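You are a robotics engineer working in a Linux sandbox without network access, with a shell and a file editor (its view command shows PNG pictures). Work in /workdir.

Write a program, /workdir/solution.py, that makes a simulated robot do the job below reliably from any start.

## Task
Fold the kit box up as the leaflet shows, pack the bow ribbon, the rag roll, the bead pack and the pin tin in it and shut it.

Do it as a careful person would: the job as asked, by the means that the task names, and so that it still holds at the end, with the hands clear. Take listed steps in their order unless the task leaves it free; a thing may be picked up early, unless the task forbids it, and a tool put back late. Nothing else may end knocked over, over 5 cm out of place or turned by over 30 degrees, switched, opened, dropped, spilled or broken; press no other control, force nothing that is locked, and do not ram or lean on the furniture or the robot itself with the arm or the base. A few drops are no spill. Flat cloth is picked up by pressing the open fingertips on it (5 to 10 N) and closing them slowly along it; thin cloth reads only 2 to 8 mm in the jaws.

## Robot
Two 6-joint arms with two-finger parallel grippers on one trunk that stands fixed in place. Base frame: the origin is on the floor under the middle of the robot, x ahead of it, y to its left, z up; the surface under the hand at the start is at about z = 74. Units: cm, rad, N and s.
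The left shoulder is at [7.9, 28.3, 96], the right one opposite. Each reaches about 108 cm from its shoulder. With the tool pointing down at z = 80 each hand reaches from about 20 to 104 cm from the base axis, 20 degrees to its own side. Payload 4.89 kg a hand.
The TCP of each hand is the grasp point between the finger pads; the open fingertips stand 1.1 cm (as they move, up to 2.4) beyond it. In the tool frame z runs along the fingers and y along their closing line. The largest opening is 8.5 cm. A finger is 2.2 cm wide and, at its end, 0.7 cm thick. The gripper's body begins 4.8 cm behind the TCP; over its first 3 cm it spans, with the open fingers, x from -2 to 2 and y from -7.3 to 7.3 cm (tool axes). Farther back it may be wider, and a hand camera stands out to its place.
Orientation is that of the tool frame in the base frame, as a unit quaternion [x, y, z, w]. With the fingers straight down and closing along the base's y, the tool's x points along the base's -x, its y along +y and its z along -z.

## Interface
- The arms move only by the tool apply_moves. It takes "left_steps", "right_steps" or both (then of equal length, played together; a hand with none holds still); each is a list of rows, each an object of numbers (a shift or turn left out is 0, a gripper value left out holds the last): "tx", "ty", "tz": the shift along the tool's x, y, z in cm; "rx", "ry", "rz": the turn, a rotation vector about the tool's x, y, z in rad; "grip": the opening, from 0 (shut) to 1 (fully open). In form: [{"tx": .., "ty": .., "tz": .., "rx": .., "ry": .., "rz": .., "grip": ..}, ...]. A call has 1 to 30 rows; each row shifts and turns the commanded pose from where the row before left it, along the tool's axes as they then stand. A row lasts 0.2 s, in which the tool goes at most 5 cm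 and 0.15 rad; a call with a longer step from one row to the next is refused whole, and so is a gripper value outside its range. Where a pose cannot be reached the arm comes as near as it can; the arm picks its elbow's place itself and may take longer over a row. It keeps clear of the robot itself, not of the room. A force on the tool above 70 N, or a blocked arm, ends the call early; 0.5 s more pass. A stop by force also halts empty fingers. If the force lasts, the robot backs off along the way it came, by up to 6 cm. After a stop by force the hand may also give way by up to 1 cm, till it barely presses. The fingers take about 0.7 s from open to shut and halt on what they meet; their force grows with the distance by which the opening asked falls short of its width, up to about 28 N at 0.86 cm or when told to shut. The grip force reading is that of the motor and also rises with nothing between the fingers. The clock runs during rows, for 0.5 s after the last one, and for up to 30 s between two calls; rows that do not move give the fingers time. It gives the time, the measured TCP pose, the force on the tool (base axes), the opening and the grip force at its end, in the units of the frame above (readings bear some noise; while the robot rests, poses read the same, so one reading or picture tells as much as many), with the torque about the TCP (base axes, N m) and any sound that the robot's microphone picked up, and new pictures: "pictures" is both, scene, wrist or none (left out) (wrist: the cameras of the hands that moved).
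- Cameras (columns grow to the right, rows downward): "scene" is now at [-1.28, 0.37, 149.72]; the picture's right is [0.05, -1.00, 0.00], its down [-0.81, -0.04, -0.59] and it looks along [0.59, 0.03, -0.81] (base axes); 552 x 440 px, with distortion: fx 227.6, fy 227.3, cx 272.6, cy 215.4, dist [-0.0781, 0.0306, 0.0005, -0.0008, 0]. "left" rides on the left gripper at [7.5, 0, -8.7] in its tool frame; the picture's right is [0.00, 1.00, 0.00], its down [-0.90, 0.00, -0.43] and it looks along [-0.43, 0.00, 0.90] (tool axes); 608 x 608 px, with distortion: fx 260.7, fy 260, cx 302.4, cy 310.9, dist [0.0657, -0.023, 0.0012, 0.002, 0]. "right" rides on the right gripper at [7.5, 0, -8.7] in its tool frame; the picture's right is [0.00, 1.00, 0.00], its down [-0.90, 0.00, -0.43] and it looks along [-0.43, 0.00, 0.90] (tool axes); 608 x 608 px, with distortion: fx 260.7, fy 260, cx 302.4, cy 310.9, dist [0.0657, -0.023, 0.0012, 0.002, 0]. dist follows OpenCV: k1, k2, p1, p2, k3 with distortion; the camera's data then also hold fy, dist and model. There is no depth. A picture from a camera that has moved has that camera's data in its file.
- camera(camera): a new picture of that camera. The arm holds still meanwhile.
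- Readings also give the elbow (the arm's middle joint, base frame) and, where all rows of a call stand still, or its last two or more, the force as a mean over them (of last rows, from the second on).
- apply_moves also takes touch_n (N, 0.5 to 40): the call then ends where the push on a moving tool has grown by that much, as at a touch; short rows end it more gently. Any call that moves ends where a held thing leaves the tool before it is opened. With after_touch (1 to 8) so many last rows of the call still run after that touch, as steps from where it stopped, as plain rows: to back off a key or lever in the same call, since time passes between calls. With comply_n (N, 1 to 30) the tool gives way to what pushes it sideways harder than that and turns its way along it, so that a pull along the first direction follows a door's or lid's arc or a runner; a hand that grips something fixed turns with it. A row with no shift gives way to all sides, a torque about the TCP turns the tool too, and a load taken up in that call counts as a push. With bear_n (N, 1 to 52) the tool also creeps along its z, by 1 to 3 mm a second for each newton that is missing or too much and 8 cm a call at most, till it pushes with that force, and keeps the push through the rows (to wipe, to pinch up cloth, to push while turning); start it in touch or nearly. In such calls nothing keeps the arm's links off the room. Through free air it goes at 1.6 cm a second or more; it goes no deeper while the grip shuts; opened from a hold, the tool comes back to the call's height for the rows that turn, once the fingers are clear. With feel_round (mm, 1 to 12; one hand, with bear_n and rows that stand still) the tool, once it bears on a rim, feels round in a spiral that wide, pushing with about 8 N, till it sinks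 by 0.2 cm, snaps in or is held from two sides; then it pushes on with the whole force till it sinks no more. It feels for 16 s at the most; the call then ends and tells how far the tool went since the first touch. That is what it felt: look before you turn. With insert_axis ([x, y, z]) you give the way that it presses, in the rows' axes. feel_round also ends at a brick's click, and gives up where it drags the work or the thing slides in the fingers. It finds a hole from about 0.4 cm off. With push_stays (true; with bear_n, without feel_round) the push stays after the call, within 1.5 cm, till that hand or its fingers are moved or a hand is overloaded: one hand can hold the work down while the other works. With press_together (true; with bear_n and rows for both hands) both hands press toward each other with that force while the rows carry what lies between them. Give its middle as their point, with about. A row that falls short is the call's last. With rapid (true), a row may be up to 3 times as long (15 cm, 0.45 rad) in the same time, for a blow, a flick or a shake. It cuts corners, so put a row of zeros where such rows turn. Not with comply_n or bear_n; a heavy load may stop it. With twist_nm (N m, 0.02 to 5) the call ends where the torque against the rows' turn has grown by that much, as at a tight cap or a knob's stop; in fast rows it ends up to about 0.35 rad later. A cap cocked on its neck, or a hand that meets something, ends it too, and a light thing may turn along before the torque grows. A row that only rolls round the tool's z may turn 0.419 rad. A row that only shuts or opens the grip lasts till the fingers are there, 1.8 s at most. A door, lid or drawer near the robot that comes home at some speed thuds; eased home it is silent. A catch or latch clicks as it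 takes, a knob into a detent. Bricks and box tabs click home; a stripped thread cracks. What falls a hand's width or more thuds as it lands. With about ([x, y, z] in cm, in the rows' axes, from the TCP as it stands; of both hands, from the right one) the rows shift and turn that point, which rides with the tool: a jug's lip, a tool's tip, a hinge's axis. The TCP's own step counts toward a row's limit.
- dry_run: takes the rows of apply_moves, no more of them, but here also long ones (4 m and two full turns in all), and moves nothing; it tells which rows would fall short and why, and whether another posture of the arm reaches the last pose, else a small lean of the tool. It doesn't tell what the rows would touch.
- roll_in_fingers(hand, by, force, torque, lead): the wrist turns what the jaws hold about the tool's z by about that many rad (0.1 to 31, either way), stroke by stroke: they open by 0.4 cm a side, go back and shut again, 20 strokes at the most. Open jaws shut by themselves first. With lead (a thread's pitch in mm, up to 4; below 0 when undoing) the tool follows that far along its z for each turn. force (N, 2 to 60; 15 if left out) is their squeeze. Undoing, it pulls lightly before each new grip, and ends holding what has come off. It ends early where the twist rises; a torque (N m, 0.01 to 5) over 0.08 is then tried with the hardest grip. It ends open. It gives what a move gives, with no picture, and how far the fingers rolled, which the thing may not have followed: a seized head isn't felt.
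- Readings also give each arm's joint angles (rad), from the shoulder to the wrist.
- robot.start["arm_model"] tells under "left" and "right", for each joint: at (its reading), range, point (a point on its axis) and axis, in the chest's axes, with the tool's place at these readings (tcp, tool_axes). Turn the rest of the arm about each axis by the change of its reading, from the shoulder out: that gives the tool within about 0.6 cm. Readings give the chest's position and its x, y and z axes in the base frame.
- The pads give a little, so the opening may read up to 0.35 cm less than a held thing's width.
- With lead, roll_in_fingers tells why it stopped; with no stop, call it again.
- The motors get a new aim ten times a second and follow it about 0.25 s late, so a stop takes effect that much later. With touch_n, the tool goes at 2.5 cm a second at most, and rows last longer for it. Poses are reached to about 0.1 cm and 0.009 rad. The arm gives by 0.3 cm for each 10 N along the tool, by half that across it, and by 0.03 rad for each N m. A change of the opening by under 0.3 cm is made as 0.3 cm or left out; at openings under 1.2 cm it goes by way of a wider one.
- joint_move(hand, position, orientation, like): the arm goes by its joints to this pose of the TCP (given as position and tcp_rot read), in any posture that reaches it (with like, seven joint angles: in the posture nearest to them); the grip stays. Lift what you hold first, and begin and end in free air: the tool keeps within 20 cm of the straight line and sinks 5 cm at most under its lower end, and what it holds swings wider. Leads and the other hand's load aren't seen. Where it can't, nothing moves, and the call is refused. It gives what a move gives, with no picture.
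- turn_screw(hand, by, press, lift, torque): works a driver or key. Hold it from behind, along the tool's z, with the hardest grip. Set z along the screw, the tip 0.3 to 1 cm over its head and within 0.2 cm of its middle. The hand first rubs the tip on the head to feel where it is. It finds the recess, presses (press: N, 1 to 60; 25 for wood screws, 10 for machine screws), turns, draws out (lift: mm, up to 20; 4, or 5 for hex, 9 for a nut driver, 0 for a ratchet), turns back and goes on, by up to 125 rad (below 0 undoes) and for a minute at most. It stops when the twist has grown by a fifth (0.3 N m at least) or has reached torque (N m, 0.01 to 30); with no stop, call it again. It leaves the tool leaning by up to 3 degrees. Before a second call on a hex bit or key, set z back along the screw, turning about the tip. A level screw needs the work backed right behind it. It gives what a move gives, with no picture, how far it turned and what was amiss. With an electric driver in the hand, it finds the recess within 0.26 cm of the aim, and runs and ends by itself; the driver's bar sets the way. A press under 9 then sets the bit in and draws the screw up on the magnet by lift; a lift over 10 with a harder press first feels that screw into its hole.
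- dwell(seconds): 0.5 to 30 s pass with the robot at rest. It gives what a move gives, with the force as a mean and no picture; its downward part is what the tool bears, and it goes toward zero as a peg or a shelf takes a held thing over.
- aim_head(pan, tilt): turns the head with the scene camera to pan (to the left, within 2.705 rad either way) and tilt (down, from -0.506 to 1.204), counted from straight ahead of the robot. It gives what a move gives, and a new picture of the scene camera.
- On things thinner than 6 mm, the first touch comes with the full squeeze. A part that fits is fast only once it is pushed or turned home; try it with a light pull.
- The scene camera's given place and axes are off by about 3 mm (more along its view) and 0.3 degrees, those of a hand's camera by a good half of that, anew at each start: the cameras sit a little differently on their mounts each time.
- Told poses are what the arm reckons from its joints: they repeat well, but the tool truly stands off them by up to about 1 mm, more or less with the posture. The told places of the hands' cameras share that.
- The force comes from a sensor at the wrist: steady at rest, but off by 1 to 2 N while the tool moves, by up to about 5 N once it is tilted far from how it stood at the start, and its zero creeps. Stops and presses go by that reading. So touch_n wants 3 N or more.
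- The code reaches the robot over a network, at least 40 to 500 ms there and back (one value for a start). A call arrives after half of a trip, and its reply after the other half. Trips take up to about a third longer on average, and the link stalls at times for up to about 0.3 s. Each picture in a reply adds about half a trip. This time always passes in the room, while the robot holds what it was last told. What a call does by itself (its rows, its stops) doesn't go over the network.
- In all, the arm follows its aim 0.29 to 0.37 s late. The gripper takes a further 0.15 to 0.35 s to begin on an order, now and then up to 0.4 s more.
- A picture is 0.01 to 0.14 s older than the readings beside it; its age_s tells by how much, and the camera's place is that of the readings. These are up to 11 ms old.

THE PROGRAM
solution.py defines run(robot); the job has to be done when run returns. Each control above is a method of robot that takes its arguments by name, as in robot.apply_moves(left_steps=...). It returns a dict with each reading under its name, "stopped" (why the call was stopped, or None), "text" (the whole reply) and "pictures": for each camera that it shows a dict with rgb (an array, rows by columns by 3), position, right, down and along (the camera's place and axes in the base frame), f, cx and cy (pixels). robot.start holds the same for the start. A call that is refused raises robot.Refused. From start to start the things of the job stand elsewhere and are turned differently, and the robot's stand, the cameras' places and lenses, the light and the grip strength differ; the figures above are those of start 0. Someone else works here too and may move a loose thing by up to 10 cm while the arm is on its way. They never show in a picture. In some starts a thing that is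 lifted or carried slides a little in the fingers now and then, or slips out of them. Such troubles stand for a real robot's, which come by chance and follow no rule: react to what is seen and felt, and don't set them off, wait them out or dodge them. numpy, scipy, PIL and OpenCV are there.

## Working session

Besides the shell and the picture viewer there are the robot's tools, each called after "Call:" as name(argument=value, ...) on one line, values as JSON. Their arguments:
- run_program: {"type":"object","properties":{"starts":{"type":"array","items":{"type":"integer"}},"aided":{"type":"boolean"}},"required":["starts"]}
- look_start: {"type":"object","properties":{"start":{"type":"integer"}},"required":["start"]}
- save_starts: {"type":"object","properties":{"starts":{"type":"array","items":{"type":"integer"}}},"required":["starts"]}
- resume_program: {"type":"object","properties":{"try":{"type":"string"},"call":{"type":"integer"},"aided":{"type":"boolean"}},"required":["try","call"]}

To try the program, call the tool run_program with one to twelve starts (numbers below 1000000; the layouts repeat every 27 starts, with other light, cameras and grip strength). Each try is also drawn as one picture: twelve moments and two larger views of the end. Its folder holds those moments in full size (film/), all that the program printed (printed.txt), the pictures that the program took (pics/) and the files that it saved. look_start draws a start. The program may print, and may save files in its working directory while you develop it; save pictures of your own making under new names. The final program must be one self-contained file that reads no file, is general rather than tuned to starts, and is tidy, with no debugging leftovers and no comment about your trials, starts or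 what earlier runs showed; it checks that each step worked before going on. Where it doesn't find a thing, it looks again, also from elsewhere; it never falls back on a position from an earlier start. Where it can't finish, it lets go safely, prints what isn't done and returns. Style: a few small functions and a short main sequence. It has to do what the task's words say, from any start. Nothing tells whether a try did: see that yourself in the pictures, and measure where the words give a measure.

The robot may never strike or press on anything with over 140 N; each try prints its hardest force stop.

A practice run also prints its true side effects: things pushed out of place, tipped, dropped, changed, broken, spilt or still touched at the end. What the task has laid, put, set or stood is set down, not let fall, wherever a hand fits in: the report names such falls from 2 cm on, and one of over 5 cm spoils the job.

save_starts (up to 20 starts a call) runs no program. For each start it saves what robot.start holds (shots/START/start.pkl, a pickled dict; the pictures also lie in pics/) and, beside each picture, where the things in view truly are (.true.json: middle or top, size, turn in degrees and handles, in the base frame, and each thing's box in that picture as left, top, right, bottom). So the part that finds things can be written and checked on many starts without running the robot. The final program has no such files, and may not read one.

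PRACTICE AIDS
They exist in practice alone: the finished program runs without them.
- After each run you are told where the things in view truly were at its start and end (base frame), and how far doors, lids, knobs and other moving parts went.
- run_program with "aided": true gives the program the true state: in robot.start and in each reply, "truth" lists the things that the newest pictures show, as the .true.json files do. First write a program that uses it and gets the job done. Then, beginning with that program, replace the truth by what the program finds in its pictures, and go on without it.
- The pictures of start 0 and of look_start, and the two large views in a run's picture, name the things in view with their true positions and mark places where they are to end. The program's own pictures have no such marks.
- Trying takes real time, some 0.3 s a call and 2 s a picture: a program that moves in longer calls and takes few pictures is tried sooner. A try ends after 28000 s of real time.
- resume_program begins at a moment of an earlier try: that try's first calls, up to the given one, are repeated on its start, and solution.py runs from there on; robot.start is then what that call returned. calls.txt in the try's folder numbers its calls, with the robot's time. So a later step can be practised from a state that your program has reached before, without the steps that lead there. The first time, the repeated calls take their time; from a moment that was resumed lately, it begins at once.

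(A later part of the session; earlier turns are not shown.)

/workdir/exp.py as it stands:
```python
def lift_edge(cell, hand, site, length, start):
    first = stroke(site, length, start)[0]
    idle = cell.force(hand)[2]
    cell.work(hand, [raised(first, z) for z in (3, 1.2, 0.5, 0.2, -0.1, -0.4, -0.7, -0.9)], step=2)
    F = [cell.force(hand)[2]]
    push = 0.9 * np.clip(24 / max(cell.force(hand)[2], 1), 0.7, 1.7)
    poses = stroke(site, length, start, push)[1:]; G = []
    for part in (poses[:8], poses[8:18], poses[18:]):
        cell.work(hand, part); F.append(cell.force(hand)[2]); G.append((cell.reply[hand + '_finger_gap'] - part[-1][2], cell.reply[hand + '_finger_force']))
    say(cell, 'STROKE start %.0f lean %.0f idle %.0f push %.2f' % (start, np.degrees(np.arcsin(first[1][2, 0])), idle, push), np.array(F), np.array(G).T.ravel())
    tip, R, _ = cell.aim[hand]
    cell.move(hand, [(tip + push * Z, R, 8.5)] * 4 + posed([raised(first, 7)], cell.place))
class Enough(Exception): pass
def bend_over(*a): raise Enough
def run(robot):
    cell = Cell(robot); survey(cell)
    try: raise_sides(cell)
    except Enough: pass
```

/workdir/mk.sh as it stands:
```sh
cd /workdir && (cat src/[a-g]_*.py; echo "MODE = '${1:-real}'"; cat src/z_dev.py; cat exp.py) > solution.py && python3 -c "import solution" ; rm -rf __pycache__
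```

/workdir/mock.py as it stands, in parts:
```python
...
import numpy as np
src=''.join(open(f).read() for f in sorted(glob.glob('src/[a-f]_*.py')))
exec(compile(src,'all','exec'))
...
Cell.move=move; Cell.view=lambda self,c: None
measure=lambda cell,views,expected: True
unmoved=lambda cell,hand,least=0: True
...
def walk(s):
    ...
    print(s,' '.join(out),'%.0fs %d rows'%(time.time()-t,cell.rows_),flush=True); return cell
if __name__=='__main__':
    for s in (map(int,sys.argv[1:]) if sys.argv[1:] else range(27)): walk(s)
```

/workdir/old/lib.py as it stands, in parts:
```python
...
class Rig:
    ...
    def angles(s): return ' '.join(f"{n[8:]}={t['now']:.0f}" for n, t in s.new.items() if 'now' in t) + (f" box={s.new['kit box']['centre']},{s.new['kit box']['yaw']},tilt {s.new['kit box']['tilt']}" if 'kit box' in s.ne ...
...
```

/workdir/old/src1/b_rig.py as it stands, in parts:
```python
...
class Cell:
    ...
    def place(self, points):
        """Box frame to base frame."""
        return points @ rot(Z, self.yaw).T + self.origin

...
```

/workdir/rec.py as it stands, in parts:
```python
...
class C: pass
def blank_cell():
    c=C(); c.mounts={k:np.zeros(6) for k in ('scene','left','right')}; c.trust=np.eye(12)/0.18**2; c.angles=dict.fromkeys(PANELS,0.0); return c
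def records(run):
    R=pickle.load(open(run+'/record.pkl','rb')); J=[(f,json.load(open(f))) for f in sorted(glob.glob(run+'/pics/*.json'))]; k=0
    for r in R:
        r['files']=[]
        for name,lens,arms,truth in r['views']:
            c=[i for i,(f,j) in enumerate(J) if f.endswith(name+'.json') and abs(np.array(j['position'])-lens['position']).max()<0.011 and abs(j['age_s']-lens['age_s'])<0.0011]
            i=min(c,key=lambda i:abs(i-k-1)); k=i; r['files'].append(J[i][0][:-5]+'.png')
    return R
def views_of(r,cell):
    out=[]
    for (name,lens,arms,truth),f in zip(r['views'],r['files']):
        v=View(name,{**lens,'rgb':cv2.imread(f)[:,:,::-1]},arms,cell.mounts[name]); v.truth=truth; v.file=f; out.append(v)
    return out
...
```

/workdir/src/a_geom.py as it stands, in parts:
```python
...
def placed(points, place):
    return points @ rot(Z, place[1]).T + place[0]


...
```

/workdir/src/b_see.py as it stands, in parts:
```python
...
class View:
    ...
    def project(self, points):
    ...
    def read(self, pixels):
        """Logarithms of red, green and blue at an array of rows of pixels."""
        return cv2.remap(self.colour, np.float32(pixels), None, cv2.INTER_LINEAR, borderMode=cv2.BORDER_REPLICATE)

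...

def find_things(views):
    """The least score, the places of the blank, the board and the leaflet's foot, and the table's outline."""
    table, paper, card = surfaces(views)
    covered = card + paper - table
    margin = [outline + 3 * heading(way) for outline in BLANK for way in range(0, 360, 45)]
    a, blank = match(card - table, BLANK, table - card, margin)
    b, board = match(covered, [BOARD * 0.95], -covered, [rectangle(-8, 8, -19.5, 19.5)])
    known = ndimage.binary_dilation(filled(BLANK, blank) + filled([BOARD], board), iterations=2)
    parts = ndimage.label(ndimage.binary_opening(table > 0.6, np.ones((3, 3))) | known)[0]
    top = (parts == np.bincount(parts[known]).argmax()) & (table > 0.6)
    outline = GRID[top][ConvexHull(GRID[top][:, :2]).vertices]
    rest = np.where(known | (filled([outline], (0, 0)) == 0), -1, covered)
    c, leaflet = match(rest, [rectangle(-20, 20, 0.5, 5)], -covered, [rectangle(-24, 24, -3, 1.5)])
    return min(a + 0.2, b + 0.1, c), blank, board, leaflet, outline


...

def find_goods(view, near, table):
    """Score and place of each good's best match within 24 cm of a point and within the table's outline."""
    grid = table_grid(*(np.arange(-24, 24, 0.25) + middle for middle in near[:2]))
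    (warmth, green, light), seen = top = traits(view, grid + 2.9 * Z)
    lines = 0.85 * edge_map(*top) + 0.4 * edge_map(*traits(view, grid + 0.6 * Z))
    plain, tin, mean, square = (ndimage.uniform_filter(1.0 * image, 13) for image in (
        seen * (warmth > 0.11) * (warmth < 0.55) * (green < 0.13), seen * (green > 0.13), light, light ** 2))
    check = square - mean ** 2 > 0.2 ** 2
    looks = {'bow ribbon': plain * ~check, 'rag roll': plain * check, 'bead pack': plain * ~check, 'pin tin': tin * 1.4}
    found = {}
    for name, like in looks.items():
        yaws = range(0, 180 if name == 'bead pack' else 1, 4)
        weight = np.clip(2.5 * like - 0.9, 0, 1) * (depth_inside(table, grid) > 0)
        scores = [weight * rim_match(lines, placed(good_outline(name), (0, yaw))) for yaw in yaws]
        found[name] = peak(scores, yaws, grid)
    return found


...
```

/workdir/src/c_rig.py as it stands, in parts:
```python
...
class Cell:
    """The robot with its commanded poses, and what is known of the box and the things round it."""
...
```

Call:
run_program(starts=[122,126,125])

```text
start 122: the program ran to its end; ended at 307 s after 113 calls; force stops 0; side effects: none; picture: runs/104_start122/film.png
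truly, at the start (base frame, cm): kit box middle [69.3, -9.6, 74.1], turned -134.0 degrees; bow ribbon middle [44.9, 9.8, 76.1], turned -54.0 degrees; kit box inside top [69.4, -9.7, 74.3], turned -134.0 degrees; rag roll middle [51.8, 14.8, 76.2], turned -54.0 degrees; bead pack middle [58.5, 19.6, 76.1], turned -54.0 degrees; pin tin middle [65.2, 24.4, 76.0], turned -54.0 degrees; kit box right front ear middle [52.0, -10.7, 74.1], turned to -0.0 degrees (shut 90.0, open 0.0); kit box right side middle [60.4, -18.8, 74.1], turned to -0.0 degrees (shut 90.0, open 0.0); goods board middle [55.1, 17.1, 74.4], turned -54.0 degrees; kit box front wall middle [60.8, -1.4, 74.1], turned to -0.0 degrees (shut 90.0, open 0.0); kit box wall top middle [58.6, 0.7, 74.1], turned to -0.0 degrees (shut 90.0, open 0.0); kit box inner wall middle [56.5, 2.7, 74.1], turned to -0.0 degrees (shut 90.0, open 0.0); kit box right back ear middle [68.9, -26.9, 74.1], turned to 0.0 degrees (shut 90.0, open 0.0); kit box back wall middle [77.8, -17.8, 74.1], turned to -0.0 degrees (shut 90.0, open 0.0); kit box left front ear middle [69.7, 7.8, 74.1], turned to -0.0 degrees (shut 90.0, open 0.0); kit box left side middle [78.2, -0.3, 74.1], turned to 0.0 degrees (shut 90.0, open 0.0)
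truly, at the end (base frame, cm): kit box middle [68.0, -11.8, 74.1], turned -133.0 degrees; bow ribbon middle [44.9, 9.8, 76.1], turned -54.0 degrees; kit box inside top [68.2, -12.0, 74.3], turned -133.0 degrees; rag roll middle [51.8, 14.8, 76.2], turned -54.0 degrees; bead pack middle [58.5, 19.6, 76.1], turned -54.0 degrees; pin tin middle [65.2, 24.4, 76.0], turned -54.0 degrees; kit box left side middle [76.6, -2.5, 75.0], turned to 18.5 degrees (shut 90.0, open 0.0); kit box left back ear middle [85.3, -10.5, 75.0], turned to 0.0 degrees (shut 90.0, open 0.0); kit box left front ear middle [68.0, 5.4, 75.0], turned to 0.1 degrees (shut 90.0, open 0.0); kit box back wall middle [76.7, -19.9, 74.2], turned to 0.0 degrees (shut 90.0, open 0.0); kit box front wall middle [59.4, -3.8, 74.2], turned to 0.1 degrees (shut 90.0, open 0.0); kit box left lid wing middle [93.3, -19.1, 74.2], turned to 0.2 degrees (shut 90.0, open 0.0); kit box wall top middle [57.2, -1.8, 74.2], turned to -0.1 degrees (shut 90.0, open 0.0); kit box lid middle [85.0, -27.5, 74.2], turned to -0.0 degrees (shut 90.0, open 0.0); kit box inner wall middle [55.0, 0.2, 74.2], turned to -0.0 degrees (shut 90.0, open 0.0); kit box right side middle [59.3, -21.3, 74.2], turned to 0.0 degrees (shut 90.0, open 0.0)
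truly, parts that move: kit box right front ear turns from 90 (shut) to 0 (open) degrees: -0 at the start, -0 to 0.3 on the way, 0.1 at the end; kit box right side turns from 90 (shut) to 0 (open) degrees: -0 at the start, -0 to 0.1 on the way, 0 at the end; kit box front wall turns from 90 (shut) to 0 (open) degrees: -0 at the start, -0 to 0.5 on the way, 0.1 at the end; kit box wall top turns from 90 (shut) to 0 (open) degrees: -0 at the start, -0.1 to -0 on the way, -0.1 at the end; kit box inner wall turns from 90 (shut) to 0 (open) degrees: -0 at the start, -0 to -0 on the way, -0 at the end; kit box right back ear turns from 90 (shut) to 0 (open) degrees: 0 at the start, 0 to 0.3 on the way, 0.1 at the end; kit box back wall turns from 90 (shut) to 0 (open) degrees: -0 at the start, -0 to 0.1 on the way, 0 at the end; kit box left front ear turns from 90 (shut) to 0 (open) degrees: -0 at the start, -0 to 0.1 on the way, 0.1 at the end

start 126: the program ran to its end; ended at 390 s after 122 calls; force stops 0; side effects: none; picture: runs/104_start126/film.png
truly, at the start (base frame, cm): kit box middle [39.3, -65.2, 74.1], turned 172.0 degrees; bow ribbon middle [54.9, -22.9, 76.1], turned 114.0 degrees; kit box inside top [39.3, -65.3, 74.3], turned 172.0 degrees; rag roll middle [47.1, -26.4, 76.2], turned 114.0 degrees; bead pack middle [39.6, -29.7, 76.1], turned 114.0 degrees; pin tin middle [32.1, -33.1, 76.0], turned 114.0 degrees; kit box left front ear middle [53.7, -55.4, 74.1], turned to -0.0 degrees (shut 90.0, open 0.0); kit box left side middle [52.0, -67.0, 74.1], turned to 0.0 degrees (shut 90.0, open 0.0); kit box front wall middle [41.0, -53.5, 74.1], turned to -0.0 degrees (shut 90.0, open 0.0); kit box wall top middle [41.5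, -50.5, 74.1], turned to -0.0 degrees (shut 90.0, open 0.0); box leaflet middle [70.4, -69.1, 87.3], turned -104.0 degrees; kit box inner wall middle [41.9, -47.6, 74.1], turned to -0.0 degrees (shut 90.0, open 0.0); kit box left back ear middle [50.3, -78.7, 74.1], turned to 0.0 degrees (shut 90.0, open 0.0); kit box back wall middle [37.6, -76.9, 74.1], turned to -0.0 degrees (shut 90.0, open 0.0); kit box right front ear middle [28.4, -51.7, 74.1], turned to -0.0 degrees (shut 90.0, open 0.0); kit box right side middle [26.6, -63.3, 74.1], turned to 0.0 degrees (shut 90.0, open 0.0)
truly, at the end (base frame, cm): kit box middle [42.6, -66.2, 74.1], turned 172.0 degrees; bow ribbon middle [54.9, -22.9, 76.1], turned 114.0 degrees; kit box inside top [42.6, -66.4, 74.3], turned 172.0 degrees; rag roll middle [47.1, -26.4, 76.2], turned 114.0 degrees; bead pack middle [39.6, -29.7, 76.1], turned 114.0 degrees; pin tin middle [32.1, -33.1, 76.0], turned 114.0 degrees; kit box right side middle [30.0, -64.4, 75.0], turned to 19.6 degrees (shut 90.0, open 0.0); kit box right front ear middle [31.7, -52.8, 75.0], turned to -0.0 degrees (shut 90.0, open 0.0); kit box right back ear middle [28.4, -76.0, 75.0], turned to 0.2 degrees (shut 90.0, open 0.0); kit box front wall middle [44.3, -54.5, 74.2], turned to 0.1 degrees (shut 90.0, open 0.0); kit box back wall middle [40.9, -77.9, 74.1], turned to 0.0 degrees (shut 90.0, open 0.0); kit box wall top middle [44.7, -51.5, 74.2], turned to -0.1 degrees (shut 90.0, open 0.0); kit box inner wall middle [45.1, -48.6, 74.2], turned to -0.0 degrees (shut 90.0, open 0.0); kit box right lid wing middle [27.6, -87.8, 74.2], turned to 0.0 degrees (shut 90.0, open 0.0); kit box left side middle [55.3, -68.0, 74.2], turned to 0.4 degrees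 (shut 90.0, open 0.0); kit box lid middle [39.3, -89.1, 74.1], turned to -0.0 degrees (shut 90.0, open 0.0)
truly, parts that move: kit box left front ear turns from 90 (shut) to 0 (open) degrees: -0 at the start, -0 to 0.3 on the way, 0.3 at the end; kit box left side turns from 90 (shut) to 0 (open) degrees: 0 at the start, 0 to 0.4 on the way, 0.4 at the end; kit box front wall turns from 90 (shut) to 0 (open) degrees: -0 at the start, -0 to 0.5 on the way, 0.1 at the end; kit box wall top turns from 90 (shut) to 0 (open) degrees: -0 at the start, -0.1 to -0 on the way, -0.1 at the end; kit box inner wall turns from 90 (shut) to 0 (open) degrees: -0 at the start, -0 to -0 on the way, -0 at the end; kit box left back ear turns from 90 (shut) to 0 (open) degrees: 0 at the start, 0 to 0.3 on the way, 0.2 at the end; kit box back wall turns from 90 (shut) to 0 (open) degrees: -0 at the start, -0 to 0.1 on the way, 0 at the end; kit box right front ear turns from 90 (shut) to 0 (open) degrees: -0 at the start, -0 to -0 on the way, -0 at the end

start 125: the program ran to its end; ended at 187 s after 69 calls; force stops 0; side effects: none; picture: runs/104_start125/film.png
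truly, at the start (base frame, cm): kit box middle [76.5, -22.9, 74.1], turned -141.0 degrees; bow ribbon middle [75.7, 21.2, 76.1], turned 104.0 degrees; kit box inside top [76.6, -23.0, 74.3], turned -141.0 degrees; rag roll middle [67.5, 19.2, 76.2], turned 104.0 degrees; bead pack middle [59.5, 17.2, 76.1], turned 104.0 degrees; pin tin middle [51.5, 15.2, 76.0], turned 104.0 degrees; kit box right front ear middle [59.1, -21.8, 74.1], turned to -0.0 degrees (shut 90.0, open 0.0); kit box front wall middle [69.0, -13.7, 74.1], turned to -0.0 degrees (shut 90.0, open 0.0); kit box wall top middle [67.1, -11.4, 74.1], turned to -0.0 degrees (shut 90.0, open 0.0); kit box inner wall middle [65.3, -9.1, 74.1], turned to -0.0 degrees (shut 90.0, open 0.0); kit box right side middle [66.5, -30.9, 74.1], turned to 0.0 degrees (shut 90.0, open 0.0); goods board middle [63.6, 18.2, 74.4], turned 104.0 degrees; kit box left front ear middle [79.0, -5.7, 74.1], turned to -0.0 degrees (shut 90.0, open 0.0); kit box right back ear middle [74.0, -40.1, 74.1], turned to 0.0 degrees (shut 90.0, open 0.0); kit box back wall middle [83.9, -32.0, 74.1], turned to -0.0 degrees (shut 90.0, open 0.0); kit box left side middle [86.4, -14.8, 74.1], turned to 0.0 degrees (shut 90.0, open 0.0)
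truly, at the end (base frame, cm): kit box middle [74.2, -25.1, 74.1], turned -139.0 degrees; bow ribbon middle [75.7, 21.2, 76.1], turned 104.0 degrees; kit box inside top [74.4, -25.2, 74.3], turned -139.0 degrees; rag roll middle [67.5, 19.2, 76.2], turned 104.0 degrees; bead pack middle [59.5, 17.2, 76.1], turned 104.0 degrees; pin tin middle [51.5, 15.2, 76.0], turned 104.0 degrees; kit box left side middle [83.8, -16.8, 75.0], turned to 19.0 degrees (shut 90.0, open 0.0); kit box left front ear middle [76.2, -7.9, 75.0], turned to -0.0 degrees (shut 90.0, open 0.0); kit box left back ear middle [91.5, -25.7, 75.0], turned to 0.0 degrees (shut 90.0, open 0.0); kit box front wall middle [66.5, -16.2, 74.2], turned to 0.1 degrees (shut 90.0, open 0.0); kit box back wall middle [82.0, -34.1, 74.1], turned to -0.0 degrees (shut 90.0, open 0.0); kit box wall top middle [64.6, -13.9, 74.2], turned to -0.1 degrees (shut 90.0, open 0.0); box leaflet middle [104.5, -8.4, 87.3], turned -52.0 degrees; kit box inner wall middle [62.7, -11.7, 74.2], turned to -0.0 degrees (shut 90.0, open 0.0); kit box left lid wing middle [98.5, -35.2, 74.2], turned to 0.1 degrees (shut 90.0, open 0.0); kit box right side middle [64.5, -33.5, 74.2], turned to 0.3 degrees (shut 90.0, open 0.0)
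truly, parts that move: kit box right front ear turns from 90 (shut) to 0 (open) degrees: -0 at the start, -0 to 0.5 on the way, 0.3 at the end; kit box front wall turns from 90 (shut) to 0 (open) degrees: -0 at the start, -0 to 0.2 on the way, 0.1 at the end; kit box wall top turns from 90 (shut) to 0 (open) degrees: -0 at the start, -0.1 to -0 on the way, -0.1 at the end; kit box inner wall turns from 90 (shut) to 0 (open) degrees: -0 at the start, -0 to -0 on the way, -0 at the end; kit box right side turns from 90 (shut) to 0 (open) degrees: 0 at the start, 0 to 0.3 on the way, 0.3 at the end; kit box left front ear turns from 90 (shut) to 0 (open) degrees: -0 at the start, -0 to -0 on the way, -0 at the end; kit box right back ear turns from 90 (shut) to 0 (open) degrees: 0 at the start, 0 to 0.3 on the way, 0.3 at the end; kit box back wall turns from 90 (shut) to 0 (open) degrees: -0 at the start, -0 to 0.1 on the way, -0 at the end
```

```bash
cd /workdir; for s in 122 126 125; do echo "== $s"; grep -E 'STROKE|s=|!' runs/104_start$s/log.txt | cut -c1-140; done; cat mockA.txt mockB.txt | awk '{print $1, $(NF-3), $(NF-2), $(NF-1)}' | tr '\n' ';'
```

```text
== 122
[76] STROKE start 0 lean 12 idle -0 push 1.40 [15.4 21.2 20.2  4.4] [ 0.3  0.2  0.1 15.6 14.8  1.2]
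[90]        ls=6 moved -0.0 0.0 -0.6 s 0.79 
[107] STROKE start 6 lean 12 idle -1 push 1.46 [14.8 21.7  5.1  1.4] [ 0.3  0.2  0.2 19.3  4.   0. ]
[123]        ls=6 moved 1.3 0.4 1.3 s 0.80 
[145] STROKE start 6 lean 0 idle 0 push 1.50 [14.4 23.3  2.5  2. ] [ 0.3  0.2  0.3 19.3  0.7  0.2]
[159]        ls=6 moved 1.5 -0.1 0.4 s 0.77 
[175] STROKE start 6 lean 0 idle -0 push 1.33 [16.2 21.5 18.1 20.1] [ 0.2  0.2  0.2 14.5 16.8 14.4]
[189]        ls=12 moved 0.7 0.2 0.2 s 0.79 
[205] STROKE start 12 lean 0 idle -1 push 1.49 [14.5 23.  21.1 21.2] [ 0.3  0.3  0.2 19.9 17.3 15. ]
[219]        ls=15 moved 0.6 0.0 0.0 s 0.79 
[235] STROKE start 15 lean 0 idle -1 push 1.29 [16.7 19.1 19.3 17.7] [ 0.2  0.1  0.2 13.3 14.3 12.7]
[248]        ls=18 moved 0.9 0.1 0.6 s 0.77 
[266] STROKE start 18 lean 0 idle -0 push 1.23 [17.5 20.8 19.2 10.8] [ 0.2  0.2  0.3 17.5 14.   9.6]
[278]        ls=20 moved 1.8 -0.1 0.6 s 0.77 
== 126
[96] STROKE start 0 lean -12 idle 0 push 0.82 [26.3 18.6 16.6  6.3] [ 0.2  0.2  0.  13.6 11.6  2. ]
[108]    ! right travel 652 right hand out of reach, approached as far as the arm can: row 11 (row 11: the arm would meet the robot's body; 
[148]        rs=4 moved -0.9 0.0 0.0 s 0.80 
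[169] STROKE start 4 lean 0 idle 0 push 0.77 [27.9 17.6 17.1  5.5] [ 0.3  0.2  0.1 12.3 16.1  1.5]
[197]        rs=10 moved -1.6 0.1 -0.4 s 0.76 
[217] STROKE start 10 lean 0 idle -0 push 0.79 [27.5 18.2 15.2  3.3] [ 0.2  0.2  0.1 11.5 11.8  0. ]
[234]        rs=11 moved -1.2 -0.1 -0.2 s 0.76 
[257] STROKE start 11 lean 0 idle 0 push 0.77 [28.1 17.1 17.4 17.4] [ 0.2  0.2  0.2 11.6 15.3 11.5]
[274]        rs=13 moved -1.2 0.1 -0.5 s 0.75 
[320] STROKE start 12 lean 0 idle -0 push 0.80 [27.  17.3 19.1 19.2] [ 0.2  0.2  0.2 14.4 13.1 13. ]
[337]        rs=16 moved -1.2 0.1 -0.1 s 0.76 
[361] STROKE start 16 lean 0 idle -0 push 0.86 [25.1 20.6 20.2 21.6] [ 0.2  0.2  0.3 14.2 13.7 13.8]
[378]        rs=19 moved -1.1 0.0 -0.2 s 0.75 
== 125
[78] STROKE start 0 lean 0 idle 0 push 1.48 [14.6 20.  16.7  3.9] [ 0.6  1.1  0.2 22.1 18.1  1.3]
[92]        ls=8 moved -0.0 -0.0 -0.0 s 0.74 
[108] STROKE start 8 lean 0 idle -0 push 1.31 [16.5 18.  17.5 17.6] [ 0.5  0.4  0.4 13.9 15.5 15.2]
[122]        ls=14 moved 0.8 0.1 0.5 s 0.72 
[137] STROKE start 14 lean 0 idle -0 push 1.48 [14.6 18.5 20.5 19.1] [ 0.6  0.6  0.5 19.5 20.1 13.4]
[150]        ls=17 moved 0.7 0.1 0.4 s 0.72 
[168] STROKE start 17 lean 0 idle 0 push 1.43 [15.1 19.2 19.5  7.2] [ 0.5  0.5  0.3 13.9 16.5  5.8]
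[182]        ls=19 moved 1.8 0.2 0.8 s 0.72 
0 OK 21s 5215;2 OK 13s 5003;4 OK 51s 5089;6 OK 55s 5113;8 OK 18s 5303;10 OK 23s 5483;12 OK 14s 4625;14 OK 15s 5528;16 OK 57s 5675;18 OK 51s 5276;20 OK 55s 5556;22 OK 21s 5192;24 OK 71s 5299;26 OK 58s 5545;1 OK 13s 4789;3 OK 16s 5390;5 OK 48s 5599;7 OK 56s 5406;9 OK 47s 5731;11 OK 57s 5646;13 OK 22s 5228;15 OK 21s 5207;17 OK 20s 5125;19 OK 49s 5354;21 OK 62s 4865;23 OK 30s 4682;25 OK 57s 5264;
```

```bash
cd /workdir; : > exp.py; cat > t42.py <<'E'
import sys,os
s=open('mock.py').read().replace("src/[a-f]_*.py",sys.argv[1]+"/[a-f]_*.py").replace("if __name__=='__main__':","if False:")
exec(s)
S=[0.0]; _m=Cell.move
_rows=Cell.rows
def rows(self,hand,poses,step):
    S[0]+=sum(p[0].sum()+p[1].sum()+p[2] for p in poses); return _rows(self,hand,poses,step)
Cell.rows=rows
import io,contextlib
for k in (0,1,12,22):
    with contextlib.redirect_stdout(io.StringIO()): walk(k)
    print(k,'%.4f'%S[0],end='; ')
s=open('rec.py').read().replace("src/[a-f]_*.py",sys.argv[1]+"/[a-f]_*.py"); g={}; exec(s,g)
R=g['records']('runs/103_start111'); tot=[]
for r in [r for r in R if r['kind']=='measure'][::4]:
    c=g['blank_cell'](); c.place,c.angles,c.mounts,c.trust=r['place'],dict(r['angles']),dict(r['mounts']),r['trust']
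    ok=g['measure'](c,g['views_of'](r,c),r['expected']); tot.append(sum(c.angles.values())+c.place[0].sum()+ok)
for r in [r for r in R if r['kind']=='goods'][::4]:
    c=g['blank_cell'](); f=g['find_goods'](g['views_of'](r,c)[0],r['near'],r['table']); tot.append(sum(v[0]+v[1][0].sum() for v in f.values()))
c=g['blank_cell'](); o=g['find_things'](g['views_of'](R[0],c)); tot.append(o[0]+o[1][0].sum()+o[2][0].sum()+o[3][0].sum()+o[4].sum())
print('%.5f'%sum(tot))
E
(python3 t42.py src_pre_tidy > o1.txt 2>&1 &); python3 t42.py src > o2.txt 2>&1; sleep 15; cat o1.txt o2.txt
```

```text
0 735343.5685; 1 1103097.2948; 12 1802535.1794; 22 2546283.5044; 13225.94430
0 735343.5685; 1 1103097.2948; 12 1802535.1794; 22 2546283.5044; 13225.94430
```

```bash
cd /workdir; cat > t43.py <<'E'
from rec import *
ims=[]
for run in sys.argv[1:]:
    R=records(run)
    for r in ([r for r in R if r['kind']=='goods'][-1], [r for r in R if r['kind']=='measure'][-1]):
        v=views_of(r,blank_cell())[0]; p=v.project(placed(np.array([[0,0,3.]]),r['place']))[0]
        im=cv2.getRectSubPix(np.ascontiguousarray(v.lens['rgb'][:,:,::-1]),(280,280),tuple(map(float,p))); im=cv2.resize(im,(205,205),interpolation=cv2.INTER_AREA)
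        cv2.putText(im,run.split('start')[1],(3,14),0,0.5,(0,255,255),1); ims.append(im)
while len(ims)%6: ims.append(0*ims[0])
cv2.imwrite('m1.png',np.vstack([np.hstack(ims[i:i+6]) for i in range(0,len(ims),6)]))
E
python3 t43.py runs/103_start*
```

```text
(no output)
```

View /workdir/m1.png

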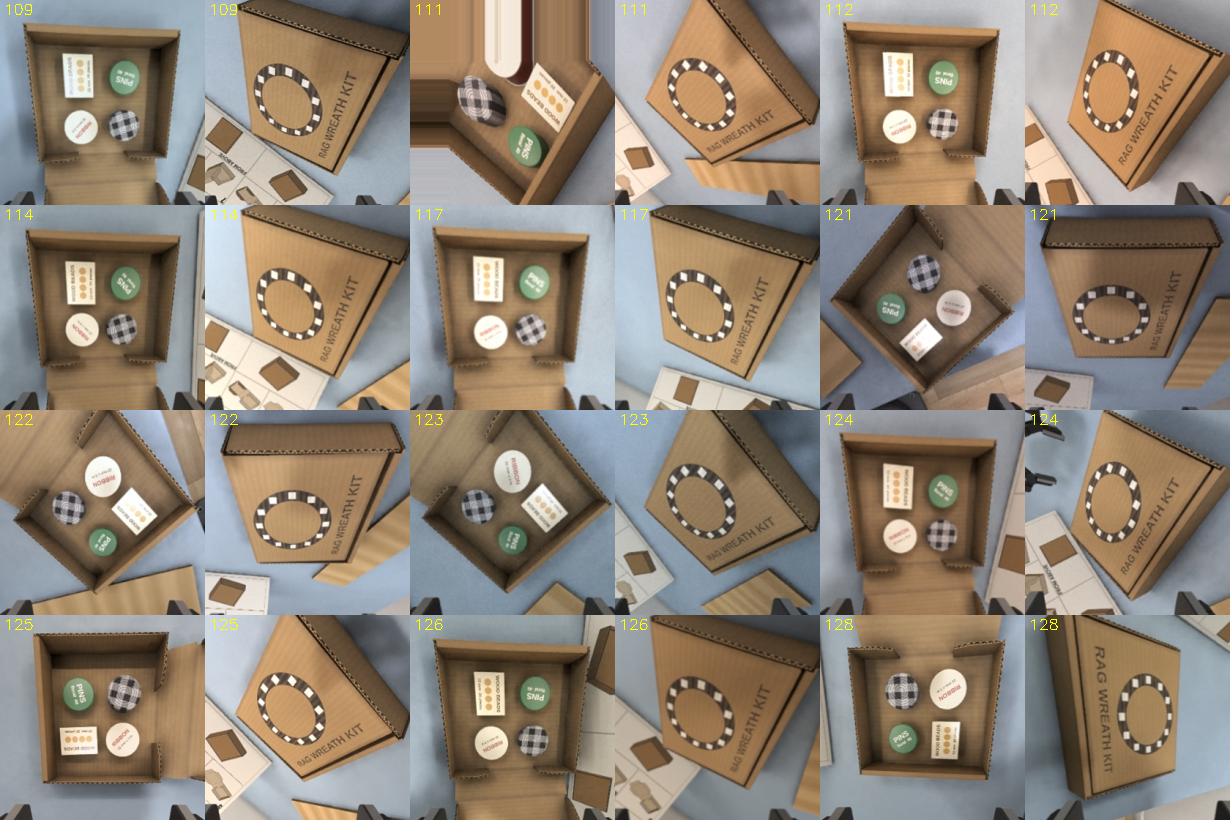

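```bash
cd /workdir; sh mk.sh real; wc -l solution.py exp.py
```

```text
 1829 solution.py
    0 exp.py
 1829 total
```

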